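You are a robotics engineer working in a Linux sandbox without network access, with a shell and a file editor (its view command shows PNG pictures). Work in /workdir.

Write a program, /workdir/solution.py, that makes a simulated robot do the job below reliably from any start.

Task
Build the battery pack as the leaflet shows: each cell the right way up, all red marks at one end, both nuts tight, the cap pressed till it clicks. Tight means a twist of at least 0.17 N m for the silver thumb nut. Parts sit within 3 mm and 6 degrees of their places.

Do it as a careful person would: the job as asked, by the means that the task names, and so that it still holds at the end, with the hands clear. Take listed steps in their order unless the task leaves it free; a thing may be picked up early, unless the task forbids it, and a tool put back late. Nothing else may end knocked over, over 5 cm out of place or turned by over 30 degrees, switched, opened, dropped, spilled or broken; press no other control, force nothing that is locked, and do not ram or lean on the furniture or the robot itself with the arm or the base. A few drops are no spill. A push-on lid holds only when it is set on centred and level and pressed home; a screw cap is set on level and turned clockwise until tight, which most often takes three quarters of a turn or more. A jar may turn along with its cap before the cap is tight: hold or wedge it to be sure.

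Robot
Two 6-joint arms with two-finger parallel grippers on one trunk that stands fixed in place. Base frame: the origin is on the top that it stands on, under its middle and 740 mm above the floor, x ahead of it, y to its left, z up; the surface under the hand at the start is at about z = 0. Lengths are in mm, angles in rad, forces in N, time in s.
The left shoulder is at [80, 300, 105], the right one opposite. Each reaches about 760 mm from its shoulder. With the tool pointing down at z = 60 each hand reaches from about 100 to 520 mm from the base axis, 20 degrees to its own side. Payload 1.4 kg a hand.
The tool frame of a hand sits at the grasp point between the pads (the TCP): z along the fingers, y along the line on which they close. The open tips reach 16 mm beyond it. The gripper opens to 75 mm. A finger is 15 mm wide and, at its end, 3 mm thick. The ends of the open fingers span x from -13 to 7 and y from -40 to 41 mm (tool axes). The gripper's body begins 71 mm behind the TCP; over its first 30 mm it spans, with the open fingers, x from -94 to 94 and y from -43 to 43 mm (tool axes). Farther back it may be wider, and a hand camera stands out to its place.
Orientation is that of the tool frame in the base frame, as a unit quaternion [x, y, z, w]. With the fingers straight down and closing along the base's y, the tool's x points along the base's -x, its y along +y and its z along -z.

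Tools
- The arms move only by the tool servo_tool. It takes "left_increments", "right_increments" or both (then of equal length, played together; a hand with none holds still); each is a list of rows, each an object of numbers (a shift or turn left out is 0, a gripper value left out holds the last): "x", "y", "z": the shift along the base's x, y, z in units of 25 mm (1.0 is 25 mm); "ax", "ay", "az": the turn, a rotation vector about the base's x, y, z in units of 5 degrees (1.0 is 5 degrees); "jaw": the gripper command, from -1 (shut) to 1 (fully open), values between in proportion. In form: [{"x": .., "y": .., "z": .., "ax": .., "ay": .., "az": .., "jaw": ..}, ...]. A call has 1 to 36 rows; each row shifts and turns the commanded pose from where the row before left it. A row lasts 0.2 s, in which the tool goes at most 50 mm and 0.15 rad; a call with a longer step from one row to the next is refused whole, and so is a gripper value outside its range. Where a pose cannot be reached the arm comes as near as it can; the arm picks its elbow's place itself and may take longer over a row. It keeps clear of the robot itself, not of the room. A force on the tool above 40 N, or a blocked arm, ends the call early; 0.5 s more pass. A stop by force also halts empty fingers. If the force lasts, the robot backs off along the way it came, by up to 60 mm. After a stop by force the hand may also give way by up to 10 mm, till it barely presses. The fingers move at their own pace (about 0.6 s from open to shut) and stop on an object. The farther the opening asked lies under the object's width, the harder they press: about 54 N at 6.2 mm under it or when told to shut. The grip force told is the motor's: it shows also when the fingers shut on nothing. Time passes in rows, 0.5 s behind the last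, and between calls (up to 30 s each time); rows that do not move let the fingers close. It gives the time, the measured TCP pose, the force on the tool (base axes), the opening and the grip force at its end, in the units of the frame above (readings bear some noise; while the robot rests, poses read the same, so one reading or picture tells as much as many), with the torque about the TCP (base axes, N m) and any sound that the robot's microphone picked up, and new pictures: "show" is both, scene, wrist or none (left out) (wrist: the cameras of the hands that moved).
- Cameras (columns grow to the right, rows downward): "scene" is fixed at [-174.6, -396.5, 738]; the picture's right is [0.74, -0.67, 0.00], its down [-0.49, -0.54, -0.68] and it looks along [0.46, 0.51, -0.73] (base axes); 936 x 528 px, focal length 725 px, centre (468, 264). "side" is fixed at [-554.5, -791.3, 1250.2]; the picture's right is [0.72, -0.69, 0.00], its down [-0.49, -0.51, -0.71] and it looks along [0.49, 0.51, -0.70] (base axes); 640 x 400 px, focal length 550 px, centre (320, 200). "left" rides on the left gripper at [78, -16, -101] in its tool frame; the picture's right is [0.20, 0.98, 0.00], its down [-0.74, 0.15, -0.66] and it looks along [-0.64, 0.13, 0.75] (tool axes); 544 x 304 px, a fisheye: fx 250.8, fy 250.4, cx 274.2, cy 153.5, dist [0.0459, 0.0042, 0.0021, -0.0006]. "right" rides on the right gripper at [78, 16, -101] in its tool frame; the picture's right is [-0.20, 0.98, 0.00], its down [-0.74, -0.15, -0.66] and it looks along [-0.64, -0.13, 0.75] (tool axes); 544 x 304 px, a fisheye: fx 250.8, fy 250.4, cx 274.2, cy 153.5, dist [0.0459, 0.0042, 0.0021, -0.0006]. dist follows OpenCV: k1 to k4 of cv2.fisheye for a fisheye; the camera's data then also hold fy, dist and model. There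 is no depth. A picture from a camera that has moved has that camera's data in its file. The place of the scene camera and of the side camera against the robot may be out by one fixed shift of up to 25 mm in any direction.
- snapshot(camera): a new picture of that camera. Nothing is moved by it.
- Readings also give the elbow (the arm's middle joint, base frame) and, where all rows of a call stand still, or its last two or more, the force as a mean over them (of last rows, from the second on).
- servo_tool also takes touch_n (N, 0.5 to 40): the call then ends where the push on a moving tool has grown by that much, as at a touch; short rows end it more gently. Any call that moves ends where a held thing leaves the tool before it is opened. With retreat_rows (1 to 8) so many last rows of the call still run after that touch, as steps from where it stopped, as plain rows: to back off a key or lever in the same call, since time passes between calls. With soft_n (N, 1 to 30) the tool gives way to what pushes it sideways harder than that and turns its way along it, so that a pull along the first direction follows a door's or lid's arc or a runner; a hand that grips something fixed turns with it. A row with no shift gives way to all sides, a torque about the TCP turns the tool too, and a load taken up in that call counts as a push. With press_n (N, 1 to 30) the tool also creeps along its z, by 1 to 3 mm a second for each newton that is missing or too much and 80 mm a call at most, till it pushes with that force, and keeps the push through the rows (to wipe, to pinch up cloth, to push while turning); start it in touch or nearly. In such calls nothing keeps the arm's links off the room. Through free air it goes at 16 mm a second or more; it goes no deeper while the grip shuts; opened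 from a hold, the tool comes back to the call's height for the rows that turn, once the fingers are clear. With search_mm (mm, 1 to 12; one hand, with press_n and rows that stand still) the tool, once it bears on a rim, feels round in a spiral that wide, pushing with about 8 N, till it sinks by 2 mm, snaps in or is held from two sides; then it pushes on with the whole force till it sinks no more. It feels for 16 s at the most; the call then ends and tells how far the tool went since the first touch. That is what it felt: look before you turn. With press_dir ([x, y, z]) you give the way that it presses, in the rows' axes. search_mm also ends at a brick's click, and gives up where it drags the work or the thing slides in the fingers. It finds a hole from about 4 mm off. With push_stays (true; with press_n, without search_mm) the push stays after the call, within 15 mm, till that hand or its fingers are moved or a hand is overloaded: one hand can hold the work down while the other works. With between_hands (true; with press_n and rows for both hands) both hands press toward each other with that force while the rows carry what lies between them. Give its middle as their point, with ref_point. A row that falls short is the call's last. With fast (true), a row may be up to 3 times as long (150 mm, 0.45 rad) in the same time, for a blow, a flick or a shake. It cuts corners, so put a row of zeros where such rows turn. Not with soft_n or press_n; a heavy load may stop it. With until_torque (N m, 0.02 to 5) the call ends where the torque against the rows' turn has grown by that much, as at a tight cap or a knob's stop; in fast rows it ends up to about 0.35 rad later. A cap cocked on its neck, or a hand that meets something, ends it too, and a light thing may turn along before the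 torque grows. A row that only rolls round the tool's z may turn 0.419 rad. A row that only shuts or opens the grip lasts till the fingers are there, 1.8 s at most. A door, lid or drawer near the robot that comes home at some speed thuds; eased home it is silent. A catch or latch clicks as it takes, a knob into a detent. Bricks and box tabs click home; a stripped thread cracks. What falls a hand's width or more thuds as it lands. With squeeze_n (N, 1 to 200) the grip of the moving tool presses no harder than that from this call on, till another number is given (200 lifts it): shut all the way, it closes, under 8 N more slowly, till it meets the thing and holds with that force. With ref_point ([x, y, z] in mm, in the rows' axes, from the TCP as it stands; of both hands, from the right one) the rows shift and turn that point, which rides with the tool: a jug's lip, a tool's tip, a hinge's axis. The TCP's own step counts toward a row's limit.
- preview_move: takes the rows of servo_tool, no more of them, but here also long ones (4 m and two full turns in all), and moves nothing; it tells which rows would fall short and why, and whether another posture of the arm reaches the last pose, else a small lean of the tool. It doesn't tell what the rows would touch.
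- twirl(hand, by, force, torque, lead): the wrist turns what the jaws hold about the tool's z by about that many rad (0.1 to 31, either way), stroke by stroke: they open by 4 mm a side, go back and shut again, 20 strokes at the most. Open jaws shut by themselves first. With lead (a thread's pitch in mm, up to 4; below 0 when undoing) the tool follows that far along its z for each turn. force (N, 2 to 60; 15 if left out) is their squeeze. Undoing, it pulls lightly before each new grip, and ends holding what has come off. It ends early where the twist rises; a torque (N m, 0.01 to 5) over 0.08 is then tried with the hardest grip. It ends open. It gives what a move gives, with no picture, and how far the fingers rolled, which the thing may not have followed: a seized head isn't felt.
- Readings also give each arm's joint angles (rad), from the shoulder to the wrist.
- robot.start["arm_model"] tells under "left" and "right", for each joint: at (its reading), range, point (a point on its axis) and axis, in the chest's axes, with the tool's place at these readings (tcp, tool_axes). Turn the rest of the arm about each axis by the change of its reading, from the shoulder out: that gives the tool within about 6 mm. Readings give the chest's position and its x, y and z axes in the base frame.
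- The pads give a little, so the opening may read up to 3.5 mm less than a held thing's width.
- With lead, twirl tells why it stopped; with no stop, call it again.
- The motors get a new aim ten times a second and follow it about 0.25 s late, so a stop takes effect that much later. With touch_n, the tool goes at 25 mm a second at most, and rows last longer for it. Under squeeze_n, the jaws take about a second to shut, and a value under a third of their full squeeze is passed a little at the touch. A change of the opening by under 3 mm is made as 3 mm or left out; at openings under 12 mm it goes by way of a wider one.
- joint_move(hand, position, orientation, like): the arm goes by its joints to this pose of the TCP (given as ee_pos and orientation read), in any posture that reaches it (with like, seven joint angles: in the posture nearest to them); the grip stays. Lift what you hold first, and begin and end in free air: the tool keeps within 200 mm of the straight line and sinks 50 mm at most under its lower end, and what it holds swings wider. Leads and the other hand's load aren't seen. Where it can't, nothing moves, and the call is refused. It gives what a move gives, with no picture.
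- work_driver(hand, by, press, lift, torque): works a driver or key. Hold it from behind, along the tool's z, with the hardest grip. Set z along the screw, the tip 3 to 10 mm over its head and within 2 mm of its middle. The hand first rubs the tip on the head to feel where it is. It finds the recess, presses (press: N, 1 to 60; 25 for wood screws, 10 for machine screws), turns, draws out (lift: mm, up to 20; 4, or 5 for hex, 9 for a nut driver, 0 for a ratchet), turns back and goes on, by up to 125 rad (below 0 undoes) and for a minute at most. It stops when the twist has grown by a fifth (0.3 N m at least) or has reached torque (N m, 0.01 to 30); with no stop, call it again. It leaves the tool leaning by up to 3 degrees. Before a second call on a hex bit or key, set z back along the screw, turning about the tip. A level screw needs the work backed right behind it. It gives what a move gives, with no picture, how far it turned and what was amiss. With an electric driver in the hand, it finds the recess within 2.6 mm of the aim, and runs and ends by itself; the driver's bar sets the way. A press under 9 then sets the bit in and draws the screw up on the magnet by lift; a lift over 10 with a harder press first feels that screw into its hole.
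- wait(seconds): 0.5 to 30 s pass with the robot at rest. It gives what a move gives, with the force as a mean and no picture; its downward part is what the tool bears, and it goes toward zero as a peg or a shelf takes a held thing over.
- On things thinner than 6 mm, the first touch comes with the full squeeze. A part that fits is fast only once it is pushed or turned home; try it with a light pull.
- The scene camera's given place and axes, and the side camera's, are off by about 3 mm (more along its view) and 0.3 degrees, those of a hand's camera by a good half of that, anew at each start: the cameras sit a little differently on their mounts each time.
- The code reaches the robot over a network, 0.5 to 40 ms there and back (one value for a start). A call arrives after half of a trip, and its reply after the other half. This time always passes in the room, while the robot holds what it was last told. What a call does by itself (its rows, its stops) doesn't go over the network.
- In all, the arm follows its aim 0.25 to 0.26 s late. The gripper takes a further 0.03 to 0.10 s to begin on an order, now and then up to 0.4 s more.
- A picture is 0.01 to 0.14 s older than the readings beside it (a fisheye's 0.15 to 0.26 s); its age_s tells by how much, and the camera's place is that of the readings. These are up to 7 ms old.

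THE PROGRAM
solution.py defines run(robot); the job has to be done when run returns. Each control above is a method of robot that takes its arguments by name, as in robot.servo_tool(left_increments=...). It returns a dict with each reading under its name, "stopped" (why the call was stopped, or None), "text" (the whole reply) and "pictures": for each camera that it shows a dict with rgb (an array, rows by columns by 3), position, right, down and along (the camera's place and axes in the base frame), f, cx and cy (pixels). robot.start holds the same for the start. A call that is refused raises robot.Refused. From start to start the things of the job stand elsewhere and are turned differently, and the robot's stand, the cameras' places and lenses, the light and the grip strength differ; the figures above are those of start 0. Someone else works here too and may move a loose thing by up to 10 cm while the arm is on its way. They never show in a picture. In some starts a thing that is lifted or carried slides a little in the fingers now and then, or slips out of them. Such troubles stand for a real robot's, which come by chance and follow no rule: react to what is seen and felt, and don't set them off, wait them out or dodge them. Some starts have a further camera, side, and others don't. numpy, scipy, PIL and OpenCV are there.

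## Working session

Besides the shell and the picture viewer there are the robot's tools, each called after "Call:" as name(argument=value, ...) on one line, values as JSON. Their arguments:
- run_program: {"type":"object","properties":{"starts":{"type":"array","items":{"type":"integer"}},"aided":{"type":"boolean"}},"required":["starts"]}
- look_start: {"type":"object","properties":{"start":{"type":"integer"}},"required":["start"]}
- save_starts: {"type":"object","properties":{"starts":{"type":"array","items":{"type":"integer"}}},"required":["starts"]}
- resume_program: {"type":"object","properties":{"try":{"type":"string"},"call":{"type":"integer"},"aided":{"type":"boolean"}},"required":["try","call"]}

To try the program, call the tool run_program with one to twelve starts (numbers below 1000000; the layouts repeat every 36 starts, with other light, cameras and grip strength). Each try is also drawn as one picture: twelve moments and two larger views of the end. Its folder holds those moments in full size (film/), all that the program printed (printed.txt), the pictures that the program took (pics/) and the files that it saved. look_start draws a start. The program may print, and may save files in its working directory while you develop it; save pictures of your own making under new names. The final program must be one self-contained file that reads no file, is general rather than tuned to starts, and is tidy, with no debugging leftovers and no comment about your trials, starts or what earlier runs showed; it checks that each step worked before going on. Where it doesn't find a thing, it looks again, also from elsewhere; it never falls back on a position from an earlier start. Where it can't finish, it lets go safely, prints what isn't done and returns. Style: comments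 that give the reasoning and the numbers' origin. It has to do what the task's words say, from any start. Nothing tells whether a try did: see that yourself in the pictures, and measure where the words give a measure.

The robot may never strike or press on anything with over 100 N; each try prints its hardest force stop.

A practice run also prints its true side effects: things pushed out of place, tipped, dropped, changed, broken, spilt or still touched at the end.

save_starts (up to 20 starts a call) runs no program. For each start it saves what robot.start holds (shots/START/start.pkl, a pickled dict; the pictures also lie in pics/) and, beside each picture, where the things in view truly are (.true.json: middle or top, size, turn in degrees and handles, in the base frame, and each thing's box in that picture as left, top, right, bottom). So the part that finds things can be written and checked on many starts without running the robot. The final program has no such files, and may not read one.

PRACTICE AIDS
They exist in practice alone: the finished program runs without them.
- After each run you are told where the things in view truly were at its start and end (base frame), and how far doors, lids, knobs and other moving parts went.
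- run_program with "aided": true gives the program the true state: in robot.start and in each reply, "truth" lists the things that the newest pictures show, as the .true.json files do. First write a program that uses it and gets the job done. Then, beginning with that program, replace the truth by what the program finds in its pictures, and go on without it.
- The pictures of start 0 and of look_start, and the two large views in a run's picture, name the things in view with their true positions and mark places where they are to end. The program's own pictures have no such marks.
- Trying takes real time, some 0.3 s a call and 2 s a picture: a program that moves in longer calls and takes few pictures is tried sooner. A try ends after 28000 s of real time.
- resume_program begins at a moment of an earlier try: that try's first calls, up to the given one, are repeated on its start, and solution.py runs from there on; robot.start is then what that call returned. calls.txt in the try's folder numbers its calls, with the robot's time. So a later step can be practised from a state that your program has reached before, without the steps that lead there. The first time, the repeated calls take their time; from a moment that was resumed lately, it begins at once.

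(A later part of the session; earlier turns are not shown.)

```bash
cd /workdir && sed -n 1020,1560p dev/final.py
```

```text
        keys, codes = sift.compute(flat, keys)
        if keys:
            at = np.array([k.pt for k in keys])[:, ::-1] * CELL + MAP_XY[window][0, 0]
            found.append((view, at, unit(codes), view.rays(view.project(np.c_[at, np.full(len(at), 10)]))))
    pairs = []
    for (a, at_a, code_a, rays_a), (b, at_b, code_b, rays_b) in itertools.combinations(found, 2):
        likeness = code_a @ code_b.T * (np.linalg.norm(at_a[:, None] - at_b, axis=2) < 70)
        best, ranked = likeness.argmax(1), np.sort(likeness, 1)
        good = (ranked[:, -1] > 0.88) & (likeness.argmax(0)[best] == np.arange(len(best)))
        good &= 1 - ranked[:, -1] < 0.6 * (1 - ranked[:, -2])
        pairs += [(views.index(a), views.index(b), rays_a[i], rays_b[best[i]]) for i in np.nonzero(good)[0]]
    return [np.array(column) for column in zip(*pairs)]


def calibrate(views, belief):
    """Finds the arms' errors, and each view's own, that make matched sight lines meet."""
    ia, ib, rays_a, rays_b = matched_rays(views)

    def misses(a, b, slack):
        ea, eb = a[ia, :3, 3], b[ib, :3, 3]
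        ra, rb = np.einsum("nij,nj->ni", a[ia, :3, :3], rays_a), np.einsum("nij,nj->ni", b[ib, :3, :3], rays_b)
        # Most specks are some 8 mm high. Another height only shifts the two along one line.
        gap = (ea + ra * (8 - ea[:, 2:]) / ra[:, 2:] - eb - rb * (8 - eb[:, 2:]) / rb[:, 2:])[:, :2]
        drift = ra[:, :2] / ra[:, 2:] - rb[:, :2] / rb[:, 2:]
        along = unit(drift)
        return np.r_[(gap[:, 0] * along[:, 1] - gap[:, 1] * along[:, 0]) / slack,
                     (gap * along).sum(1) / (slack + 10 * np.linalg.norm(drift, axis=1))]

    n, start = len(belief.arms), belief.arms.copy()
    prior = np.diag(np.r_[np.zeros(n), np.tile(1 / WOBBLE ** 2, len(views))])
    prior[:n, :n] = np.linalg.inv(belief.cov[:n, :n])
    x = np.zeros(len(prior))
    for slack in (16, 12, 9, 6, 4, 3, 2, 1.5, 1.5, 1.5, 1.5, 1.5):
        chain = np.zeros((len(views), 6, len(x)))
        for i, view in enumerate(views):
            own, wobble = slice(n + 6 * i, n + 6 * i + 6), belief.block(view.hand, "wobble")
            belief.arms = start + x[:n]
            belief.arms[wobble] = x[own]
            belief.joints = dict(view.joints)
            belief.aim(view)
            chain[i, :, :n] = belief.camera_jacobian(view.hand)[:, :n]
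            chain[i, :, own], chain[i, :, wobble] = chain[i, :, wobble], 0
        cameras = np.array([view.camera for view in views])
        miss, J = misses(cameras, cameras, slack), 0
        for k in range(6):
            moved = cameras @ exp(1e-5 * np.eye(6)[k])
            J = (J + (misses(moved, cameras, slack) - miss)[:, None] / 1e-5 * chain[np.tile(ia, 2), k]
                 + (misses(cameras, moved, slack) - miss)[:, None] / 1e-5 * chain[np.tile(ib, 2), k])
        weight = 1 / (1 + miss ** 2) ** 2
        information = (J.T * weight) @ J + prior
        x -= np.linalg.solve(information, (J.T * weight) @ miss + prior @ x)
    # One speck is in many pairs, so the result is less sure than their number says.
    belief.cov[:n, :n] = np.linalg.inv(0.1 * information + 0.9 * prior)[:n, :n]
    belief.arms = start + x[:n]


class Mosaics:
    """Colour grades of all survey pictures, laid on level planes and averaged."""

    def __init__(self, views):
        self.views, self.maps = views, {}

    def __call__(self, colour, z):
        if (colour, z) not in self.maps:
            names = list({colour} | {clue[0] for *_, clues in LOOKS for clue in clues if clue[1] == z})
            *totals, weight = np.zeros((len(names) + 1,) + MAP_XY.shape[:2], np.float32)
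            for view in self.views:
                window, uv, seen = map_pixels(view, z)
                seen *= 0.15 if view.dazzled() else 1
                weight[window] += seen
                for total, name in zip(totals, names):
                    total[window] += seen * sample(view.colour(name), uv)
            self.maps.update({(name, z): total / (weight + 1e-4) for total, name in zip(totals, names)})
        return self.maps[colour, z]


def boxes(*spans):
    return lambda x, y: np.any([(x0 <= x) & (x <= x1) & (y0 <= y) & (y <= y1) for x0, x1, y0, y1 in spans], 0)


def discs(r, *centres):
    return lambda x, y: np.any([np.hypot(x - cx, y - cy) <= r for cx, cy in centres or [(0, 0)]], 0)


def without(a, b):
    return lambda x, y: a(x, y) & ~b(x, y)


def border(half_x, half_y, gap=3, width=5):
    a, b = half_x + gap, half_y + gap
    return without(boxes((-a - width, a + width, -b - width, b + width)), boxes((-a, a, -b, b)))


MARKS = boxes((-68, -52, 13, 24), (-68, -52, -24, -13))
BETWEEN_MARKS = boxes((-68, -52, -8, 8), (-46, -36, -26, 26))
SLAB = without(boxes((-68, 68, -27, 27)), MARKS)
HOLES = discs(7, *CELL_HOLES)
WEB = without(SLAB, discs(11, *CELL_HOLES))
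PLATE_ENDS = boxes((-6, 6, 7, 16), (-6, 6, -16, -7))
ALONE = ("table", 12, border(10, 22, 6), boxes((-10, 10, -22, 22)), 0.7)
LYING, FLIP = turn(y=np.pi / 2), turn(x=np.pi)

# How a part shows from above: its kind, its pose, the turn after which it looks the same, and clues.
# A clue is a colour, a height, where that colour is, where it is not, and the step that counts in full.
LOOKS = (
    ("case", shift(), 360, (("red", 30, MARKS, BETWEEN_MARKS, 0.6), ("dark", 30, WEB, None, 1),
                            ("light", 30, WEB, HOLES, 0.25))),
    ("cover", shift(z=6), 360, (("red", 14, MARKS, BETWEEN_MARKS, 0.6), ("dark", 14, SLAB, None, 1),
                                ("brass", 22, boxes((-20, -4, -4, 4)), SLAB, 0.6))),
    ("board", shift(z=6), 360, (("red", 8, MARKS, BETWEEN_MARKS, 0.6), ("green", 8, SLAB, border(70, 29), 0.8))),
    ("frame", shift(z=4), 180, (("light", 8, WEB, HOLES, 0.6), ("pale", 8, WEB, None, 1))),
    ("red plate", shift(), 180, (("red", 8, boxes((-8, 8, -19, 19)), border(10, 22), 0.8),)),
    ("blue plate", shift(), 180, (("blue", 8, boxes((-20, 20, -19, 19)), None, 1),)),
    ("black plate", shift(), 180, (("black", 12, boxes((-7, 7, -16, 16)), border(10, 22), 0.6),
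                                   ("brass", 12, discs(4), PLATE_ENDS, 0.3), ALONE)),
    ("black plate", shift(), 180, (("black", 12, PLATE_ENDS, None, 0.6), ("bright", 12, discs(4), PLATE_ENDS, 0.35),
                                   ("copper", 12, border(7, 16, 0, 7), PLATE_ENDS, 0.25), ALONE)),      # in a glare
    ("nut", shift(), 0, (("light", 8, without(discs(10), discs(5)), discs(2.5), 0.6),
                         ("light", 8, without(discs(10), discs(5)), without(discs(17), discs(13)), 0.5))),
    ("cap", shift(), 180, (("orange", 8, boxes((-10, 10, -6, 6)), border(10, 6), 0.8),)),
    ("cell", shift(z=36), 0, (("red", 62, discs(9), without(discs(22), discs(15)), 0.7),)),
    ("cell", shift(z=14) @ LYING, 360, (("teal", 14, boxes((-32, 19, -8, 8)), border(32, 9), 0.8),
                                        ("red", 14, boxes((21, 32, -8, 8)), None, 0.8))),
    ("panel", shift(z=6), 180, (("yellow", 46, boxes((-44, 44, -2, 2)), border(45, 9), 0.6),)),
)
# The same for parts that have fallen over. A plate on its side leans on its flange, by 15 degrees.
FALLEN = (("panel", shift(0, 25, 1) @ turn(x=np.pi / 2), 180, (("yellow", 2, boxes((-44, 44, -24, 24)), None, 1),)),
          ("board", shift(z=6) @ FLIP, 360, (("green", 8, SLAB, border(70, 29), 0.8),)),
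          ("frame", shift(z=10) @ FLIP, 180, LOOKS[3][3]),
          ("cover", shift(z=14) @ FLIP, 360, (("dark", 14, SLAB, border(70, 29), 0.4),)))
for plate, half, body in (("red plate", 10, "red"), ("blue plate", 22, "blue"), ("black plate", 10, "black")):
    flange = (("copper", 12, boxes((-half, half, -22, 22)), border(half, 22), 0.8),)
    flank = ((body, 2 * half - 4, boxes((-1, 7, -16, 16)), border(6, 22), 0.6),
             ("copper", 2 * half - 2, boxes((-6, -2, -22, 22)), boxes((1, 7, -16, 16)), 0.3))
    FALLEN += ((plate, shift(z=12) @ FLIP, 180, flange), (plate, shift(z=12) @ FLIP @ turn(z=np.pi / 2), 180, flange),
               (plate, shift(-5, 0, half) @ turn(y=105 * DEG), 360, flank))


def lifted(looks, by):
    """The same looks for parts that lie on something of this height."""
    return [(kind, shift(z=by) @ rest, period, [(name, z + by, *more) for name, z, *more in clues if name != "table"])
            for kind, rest, period, clues in looks]


def candidates(mosaics, period, clues, most, within=IN_REACH):
    """The best places and headings for a look, as (score, pose)."""
    def kernel(region, angle):
        axis = np.arange(-88, 88.1, 1.0)
        x, y = np.meshgrid(axis, axis, indexing="ij")
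        c, s = np.cos(angle), np.sin(angle)
        mask = cv2.blur(region(c * x + s * y, c * y - s * x).astype(np.float32), (3, 3))[::2, ::2]
        return mask / mask.sum()

    best, best_angle = np.zeros((2,) + MAP_XY.shape[:2], np.float32)
    for angle in np.arange(0, max(period, 1), 9) * DEG:
        score = 1
        for colour, z, inside, outside, full in clues:
            k = kernel(inside, angle) - (kernel(outside, angle) if outside else 0)
            cut = 44 - np.abs(np.array(np.nonzero(k)) - 44).max()
            k = k[cut:89 - cut, cut:89 - cut]
            score = score * np.clip(cv2.filter2D(mosaics(colour, z), -1, k) / full, 0.03, 1.2)
        best_angle[score > best] = angle
        best = np.maximum(best, score)
    best, out = best ** (1 / len(clues)) * within, []
    for _ in range(most):
        at = np.unravel_index(best.argmax(), best.shape)
        if best[at] < 0.25:
            break
        out.append((float(best[at]), shift(*MAP_XY[at]) @ turn(z=best_angle[at])))
        cv2.circle(best, (int(at[1]), int(at[0])), 9, 0, -1)
    return out


def best_views(views, M, most):
    def merit(view):
        uv = view.project(carry(M, grid((-25, 0, 25), (-25, 0, 25), (10,))))
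        return (np.mean(view.inside(uv) * sample(view.free(), uv)) ** 2 * (0.5 if view.dazzled() else 1)
                / np.linalg.norm(view.camera[:3, 3] - M[:3, 3]))
    return sorted(views, key=merit, reverse=True)[:most]


WOOD_TOP = 14       # the trays, racks and stands are about this high
COUNTS = {**dict.fromkeys(SHAPES, 1), "cell": 8, "panel": 2, "nut": 2}
SMALL = ("red plate", "blue plate", "black plate", "nut", "cap")        # other kits have parts much like these


def middle(kind, M):
    return carry(M, SHAPES[kind].solids[0].centre if kind != "cell" else np.zeros(3))


def detect(mosaics, wanted, fixed, looks, within, askew):
    """Merits, kinds and poses of what may be loose parts. `fixed` are bodies known to be there."""
    fits = []
    for kind, rest, period, clues in looks:
        for score, M in candidates(mosaics, period, clues, wanted[kind] + 5, within) if wanted.get(kind) else ():
            slab = SHAPES[kind].solids[0].radius > 60       # these may lie aslant on other things
            prior = spread(*((3, 3, 4, 12, 12, 9) if askew else (3, 3, 5, 7, 5, 5) if slab else (2, 2, 3, 4, 4, 5)))
            fit = Fit(best_views(mosaics.views, M, 4), SHAPES[kind], M @ rest, prior, fixed, 1.2)
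            fits.append((fit.quality * np.sqrt(min(score, 1)) - 0.12 * askew, kind, fit.pose))
    return fits


def terrain(views, bodies):
    """A height for each cell of the map that all else than the parts is taken to stay under."""
    table, wood, weight = np.zeros((3,) + MAP_XY.shape[:2], np.float32)
    under = np.zeros(MAP_XY.shape[:2], np.uint8)
    outlines = [carry(M, solid.corners) for M, solid in bodies]
    for corners in outlines:
        fill(under, corners, 1)
    for view in views:
        parts = np.zeros(view.rgb.shape[:2], np.uint8)
        for corners in outlines:
            uv = view.project((corners[:, None] + corners).reshape(-1, 3) / 2)
            if view.inside(uv, -20).any():
                cv2.fillConvexPoly(parts, cv2.convexHull(np.rint(uv).astype(np.int32)), 1)
        window, uv, seen = map_pixels(view, 4)
        seen = seen * (sample(cv2.dilate(parts, np.ones((7, 7))), uv) == 0) * (0.15 if view.dazzled() else 1)
        table[window] += seen * sample(view.colour("table"), uv)
        wood[window] += seen * sample(view.colour("wood"), uv)
        weight[window] += seen
    under = cv2.dilate(under, np.ones((7, 7))) > 0
    table, wood = table / (weight + 1e-3), wood / (weight + 1e-3)
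    unknown = ((table + wood < 0.5) & ~under).astype(np.uint8)
    unknown = cv2.morphologyEx(unknown, cv2.MORPH_OPEN, np.ones((3, 3)))
    # Pale paper passes for table, so a leaflet, far off and wide, is taken to fill all behind its front.
    far = cv2.morphologyEx(unknown * (MAP_XY[..., 0] > 470), cv2.MORPH_CLOSE, np.ones((5, 21)))
    front = cv2.morphologyEx(np.maximum.accumulate(far, 0), cv2.MORPH_OPEN, np.ones((1, 100)))
    unknown |= front
    # Things stand no taller than they look wide from several sides; the leaflet slopes at some 65 degrees.
    inward = cv2.distanceTransform(unknown, cv2.DIST_L2, 5) * CELL
    wooden = cv2.morphologyEx(((wood > 0.4) & ~under).astype(np.uint8), cv2.MORPH_OPEN, np.ones((2, 2)))
    return np.maximum(np.minimum(unknown * (8 + 2.4 * inward), 300), wooden * WOOD_TOP)


# ------------------------------------------------------------------ motion

ROW_TIME = 0.2
ROW_SHIFT, ROW_TURN = 46, 0.14          # just under what a row may do
FULL_OPEN = 75


class Stuck(Exception):
    """A move or a step cannot go on as it was planned."""


class Barred(Stuck):
    """No way was found for an arm, so it has not moved."""


class Lost(Stuck):
    """A part is not where it was believed to be."""


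class Wedged(Lost):
    """A part lies so that the fingers cannot get round it."""

    def __init__(self, thing):
        super().__init__(f"no hand can get at the {thing.kind}")
        self.thing = thing


def gap(bodies, points, limit=20.0):
    """The least distance from the bodies to the points, up to a limit."""
    for M, solid in bodies:
        off = points - carry(M, solid.centre)
        near = points[np.einsum("ij,ij->i", off, off) < (solid.radius + max(limit, 0)) ** 2]
        if len(near):
            limit = min(limit, solid.distance((near - M[:3, 3]) @ M[:3, :3]).min())
    return limit


ARM_SKINS = {solid: solid.skin(9) for solid in
             [s for _, s in FINGERS + list(ARM_BODY)] + HAND_BODY + list(CAMERA_BOX.values())}

# The robot's mast stands on a foot at the origin and leans back by 23 degrees.
MAST = np.concatenate([prism(0, 0, 58, (0, 60), 16).skin(8),
                       carry(shift(z=60) @ turn(y=-23 * DEG), prism(0, 0, 30, (0, 500)).skin(14))])


class Room:
    """What one arm has to keep clear of; the other arm as it stands, or in the posture `beside`."""

    def __init__(self, arms, hand, but=(), beside=None):
        belief, other = arms.belief, OTHER[hand]
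        self.hand = hand
        clouds = [carry(belief.where(t), t.shape.skin) for t in belief.things if t not in (*but, *belief.family(hand))]
        near = arm_solids(belief.true_joints(other) if beside is None else beside, other, arms.width(other))
        near.append((link_poses(belief.true_joints(hand), hand)[0], ARM_BODY[0][1]))
        clouds += [carry(M, ARM_SKINS[solid]) for M, solid in near] + [MAST]
        land = np.c_[MAP_XY[::2, ::2].reshape(-1, 2), arms.ground[::2, ::2].ravel()]
        self.wood = land[land[:, 2] == WOOD_TOP]
        self.hard = np.concatenate(clouds + [land[(land[:, 2] > 0) & (land[:, 2] != WOOD_TOP)]])

    def clearance(self, q, width, load=(), wood=False):
        """The room left round the arm at true joints q; the fingertips may reach the table."""
        bodies = arm_solids(q, self.hand, width)[2:]
        tool = fk(q, self.hand)
        points = self.wood if wood else self.hard
        points = points[np.abs(points[:, :2] - tool[:2, 3]).max(1) < 330]
        tips = [b for b in bodies if b[1].corners[:, 2].max() == TIP]
        bulk = [b for b in bodies if b[1].corners[:, 2].max() != TIP]
        lowest = min(carry(M, solid.corners)[:, 2].min() for M, solid in bulk)
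        # Far from the fingertips the shapes and their places are less sure, hence the 2 mm.
        return gap(tips + [(tool @ M, solid) for M, solid in load], points, min(gap(bulk, points), lowest + 4) - 2)


def backed(tool, by, hand, up=EZ):
    """Tool poses drawn back upward, but in the plane of their fingers. Far out, the wrist comes to its stop as
    the hand rises; there the fingers tip outward, which eases the wrist by nearly twice that angle."""
    y, out = tool[..., :3, 1], tool.copy()
    out[..., :3, 3] += by * unit(up - (y @ up)[..., None] * y)
    q = np.nan_to_num(ik(out, hand)).reshape(-1, 6)
    tip = 0.6 * ramp(by, 5, 15) * np.maximum(q[:, 3:4] - Q_HIGH[3] + 0.14, 0)
    tips = Rotation.from_rotvec(tip * np.c_[np.sin(q[:, 0]), -np.cos(q[:, 0]), 0 * tip]).as_matrix()
    out[..., :3, :3] = tips.reshape(y.shape + (3,)) @ out[..., :3, :3]
    return out


def row(a, b):
    step = np.r_[(b - a)[:3, 3] / 25, rotvec(b @ inv(a)) / (5 * DEG)]
    return dict(zip(("x", "y", "z", "ax", "ay", "az"), step.tolist()))


def jaw(width):
    return float(np.clip(2 * width / FULL_OPEN - 1, -1, 1))


def eased(count):
    """Fractions of a way for so many rows, gentle at both ends."""
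    t = np.arange(1, count + 1) / count
    return 0.35 * t + 0.65 * (0.5 - 0.5 * np.cos(np.pi * t))


class Arms:
    """Moves the two arms, to true poses, and keeps the belief in step with the readings."""

    def __init__(self, robot):
        self.robot, self.reply = robot, robot.start
        self.belief = Belief(robot.start)
        self.aims = {hand: read_pose(robot.start, hand) for hand in HANDS}      # where the rows have left off
        self.ground = np.zeros(MAP_XY.shape[:2])
        self.grasps = {}        # each hand's width as it last shut on a part
        self.failures = 0       # in the step at hand

    def width(self, hand):
        return self.reply[hand + "_gripper_width"]

    def held(self, hand):
        return next((t for t in self.belief.things if t.parent == hand), None)

    def load(self, hand):
        thing = self.held(hand)
        return [(thing.pose, solid) for solid in thing.shape.solids] if thing else []

    def call(self, tool, **arguments):
        try:
            self.reply = getattr(self.robot, tool)(**arguments)
        except self.robot.Refused as refusal:
            raise Stuck(f"{tool} was refused: {refusal}") from refusal
        self.belief.follow({hand: read_joints(self.reply, hand) for hand in HANDS})
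        for hand, thing in zip(HANDS, map(self.held, HANDS)):
            # A part that leaves one hand as the other shuts on it may well be held by that one.
            if thing and self.width(hand) < self.grasps[hand] / 2 and "squeeze_n" not in arguments:
                self.aims = {h: read_pose(self.reply, h) for h in HANDS}
                self.belief.hand_to(thing, None, spread(20, 20, 20, 9, 9, 9))
                self.belief.forget(thing)
                raise Lost(f"the {thing.kind} slipped from the fingers")
        return self.reply

    def balks(self, hand, poses, width):
        """Asks the robot whether it would stop the hand for its own body at true poses, or 5 mm nearer to it."""
        nearer = shift(*5 * unit(arm_base(hand) - poses[0, :3, 3])[:2])
        goals = np.array([q - self.belief.error(hand, q) for q in ik(nearer @ poses[::-1], hand)])
        path = [self.aims[hand]] + [fk(q, hand) for q in [*np.linspace(self.belief.joints[hand], goals[0], 9), *goals]]
        rows = [dict(row(a, b), jaw=jaw(width)) for a, b in zip(path, path[1:])]
        try:
            return "robot's body" in self.robot.preview_move(**{hand + "_increments": rows})["text"]
        except self.robot.Refused:
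            return True

    def play(self, paths, widths=None, **options):
        """Runs poses, as the readings would give them, as rows. Returns why it stopped early, or None."""
        count = max(map(len, paths.values()))
        for first in range(0, count, 36):
            arguments = {}
            for hand, path in paths.items():
                rows = arguments[hand + "_increments"] = []
                for M in (list(path) + [path[-1]] * (count - len(path)))[first:first + 36]:
                    rows.append(row(self.aims[hand], M))
                    self.aims[hand] = M
                if hand in (widths or {}):
                    rows[0]["jaw"] = jaw(widths[hand])
            reply = self.call("servo_tool", **arguments, **options)
            short = "out of reach" in reply["text"]
            for hand in paths:
                if reply["stopped"] or short or "press_n" in options or "soft_n" in options:
                    self.aims[hand] = read_pose(reply, hand)
            if reply["stopped"] or short:
                return reply["stopped"] or "out of reach"
        return None

    def as_read(self, hand, M):
        """The joint readings at which the tool truly has this pose."""
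        q = ik(M, hand)
        if joint_room(q) < -0.06:
            raise Stuck("a pose is out of reach")
        return q - self.belief.error(hand, q)

    def joint_rows(self, hand, postures, pace=1.0):
        knots = np.array([ik(self.aims[hand], hand)] + list(postures))
        knots[0] = self.belief.joints[hand] if np.isnan(knots[0]).any() else knots[0]
        fine = np.concatenate([np.linspace(a, b, 12, endpoint=False) for a, b in zip(knots, knots[1:])] + [knots[-1:]])
        poses = [fk(q, hand) for q in fine]
        effort = np.cumsum([0] + [max(np.linalg.norm((b - a)[:3, 3]) / ROW_SHIFT,
                                      np.linalg.norm(rotvec(b @ inv(a))) / ROW_TURN, 1e-6)
                                  for a, b in zip(poses, poses[1:])])
        at = effort[-1] * eased(int(1.42 * effort[-1] / pace) + 2)
        return [fk(q, hand) for q in np.stack([np.interp(at, effort, column) for column in fine.T], 1)]

    def route(self, hand, goal, width):
        """True postures that lead to a goal posture with room to spare."""
        room, start, load = Room(self, hand), self.belief.true_joints(hand), self.load(hand)

        def clear(q):
            low = min([carry(fk(q, hand) @ M, s.corners)[:, 2].min() for M, s in load] + [fk(q, hand)[2, 3] - TIP])
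            return min(room.clearance(q, width, load), low - WOOD_TOP + 12, own_gap(fk(q, hand), q, hand))

        def tightest(way, floor):
            least = 20
            for a, b in zip([start] + way, way):
                for q in np.linspace(a, b, int(np.abs(b - a) @ (24, 22, 20, 12, 10, 6)) + 2)[1:]:
                    # Near its ends a way need have no more room than they have.
                    ends = [c - 1.5 + 12 * np.abs(q - end).max() for end, c in ((start, first), (goal, last))]
                    least = min(least, clear(q) - min(12, *ends))
                    if least < floor:
                        return least
            return least

        def raised(q, by):
            return np.clip(q - by * np.array([0, 0.55, 0.45, 0, 0, 0]), Q_LOW + 0.15, Q_HIGH - 0.25)

        def drawn(q):
            back = ik(backed(fk(q, hand), 45, hand), hand)
            return back if joint_room(back) > 0.05 else raised(q, 0.15)

        first, last = clear(start), clear(goal)
        ways = [[goal], [drawn(start), drawn(goal), goal]]
        ways += [[raised(start, a), raised(goal, b), goal]
                 for a, b in ((0.15, 0.15), (0.35, 0.35), (0.35, 0), (0, 0.35), (0.6, 0.6))]
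        ways.append([drawn(start), raised(drawn(start), 0.25), raised(drawn(goal), 0.25), drawn(goal), goal])
        best, best_way = -np.inf, None
        for i in range(100):
            if i < len(ways):
                way = ways[i]
            else:       # none of the plain ways will do, so the best one is bent at random
                vias = best_way[:-1] or np.linspace(start, goal, 4)[1:3]
                way = [raised(q + RNG.normal(0, RNG.choice((0.04, 0.1, 0.25)), 6), 0) for q in vias] + [goal]
            # With the wrist over the base, the robot would swing the arm round the other way.
            if all(np.linalg.norm((link_poses(q, hand)[4][:3, 3] - arm_base(hand))[:2]) > 60 for q in way[:-1]):
                best, best_way = max((best, best_way), (tightest(way, best), way), key=lambda b: b[0])
            if best >= (-1 if i < len(ways) - 1 else -4):
                break
        if best < -7:
            raise Barred("there is no free way for the arm")
        return best_way

    def travel(self, hand, goal, width=None):
        """Goes through free air to a true pose or posture."""
        goal = ik(goal, hand) if goal.ndim == 2 else goal
        if joint_room(goal) < -0.06:
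            raise Stuck("a pose is out of reach")
        for _ in range(3):
            way = self.route(hand, goal, max(self.width(hand), width or 0))
            postures = [np.clip(q - self.belief.error(hand, q), Q_LOW + 0.01, Q_HIGH - 0.01) for q in way]
            stop = self.play({hand: self.joint_rows(hand, postures)}, None if width is None else {hand: width})
            if stop != "out of reach":
                break
        if stop:
            raise Stuck(f"the {hand} arm stopped on its way: {stop}")

    def line(self, hand, goal, speed):
        """Rows straight from where the rows left off to a pose in reading terms, at so many mm a second."""
        start = self.aims[hand]
        count = max(np.linalg.norm((goal - start)[:3, 3]) / (speed * ROW_TIME),
                    1.5 * np.linalg.norm(rotvec(goal @ inv(start))) / ROW_TURN)
        return [blend(start, goal, t) for t in eased(int(count) + 1)]

    def glide(self, hand, goal, speed=70, width=None, **options):
        """Goes straight to a true pose. Returns why it stopped early, or None."""
        rows = self.line(hand, fk(self.as_read(hand, goal), hand), speed)
        return self.play({hand: rows}, None if width is None else {hand: width}, **options)

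    def settle(self, hand, goal, tolerance=1.0, tries=5, reach=20):
        """Friction leaves the tool a millimetre or two off. Small steps work that off, sideways above all,
        for the held part or else the fingertips, out to `reach` from their middle."""
        held = self.held(hand)
        tip = np.array([0, 0, TIP]) if held is None else held.pose[:3, 3]
        for _ in range(tries):
            now = self.belief.where(hand)
            off, turned = carry(now, tip) - carry(goal, tip), rotvec(now @ inv(goal))
            if np.linalg.norm(off[:2]) + reach * abs(turned[2]) < tolerance and abs(off[2]) < max(tolerance, 1.3):
                return True
            step = self.aims[hand] @ exp(0.7 * log(inv(now) @ goal))
            if joint_room(ik(step, hand)) < 0.005 or self.play({hand: [step]}):
                break
        return False

    def jaws(self, hand, width, **options):
        for _ in range(2):
            if not self.play({hand: [self.aims[hand]] * 2}, {hand: width}, **options):
                break
        return self.width(hand)

    def look(self, *hands):
        self.play({hand: [self.aims[hand]] for hand in hands}, show="wrist")
        views = [View(self.reply, hand) for hand in hands]
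        for view in views:
            self.belief.aim(view)
        return views


# ----------------------------------------------------------- looking round

def parked(hand):
    return np.array([0.25 * SIDE[hand], -0.35, 0.1, 1.4, 0, 0])


def survey_postures(hand):
    """With the wrist bent so, the camera looks straight down from some 360 mm, past the shut fingers."""
    for bend, bases in ((-1, (10, 35, 62, -15, -42)), (1, (-62, -35, -10, 15, 42))):
        for i, base in enumerate(bases):
            shoulder, elbow = ((0.25, -0.2), (-0.1, 0.2))[i % 2]
            yield np.array([base * DEG, shoulder, elbow, 1.45, 0.72 * bend, 1.6 * bend + 0.2 * SIDE[hand]])


def footprint_gap(poses, points):
    """How far the nearest of some points is from the case's outline, for each of its poses."""
    local = (points[..., :2] - poses[..., None, :2, 3]) @ poses[..., :2, :2]
    return np.linalg.norm(np.maximum(np.abs(local) - (LONG[1], WIDE[1]), 0), axis=-1).min(-1)
```

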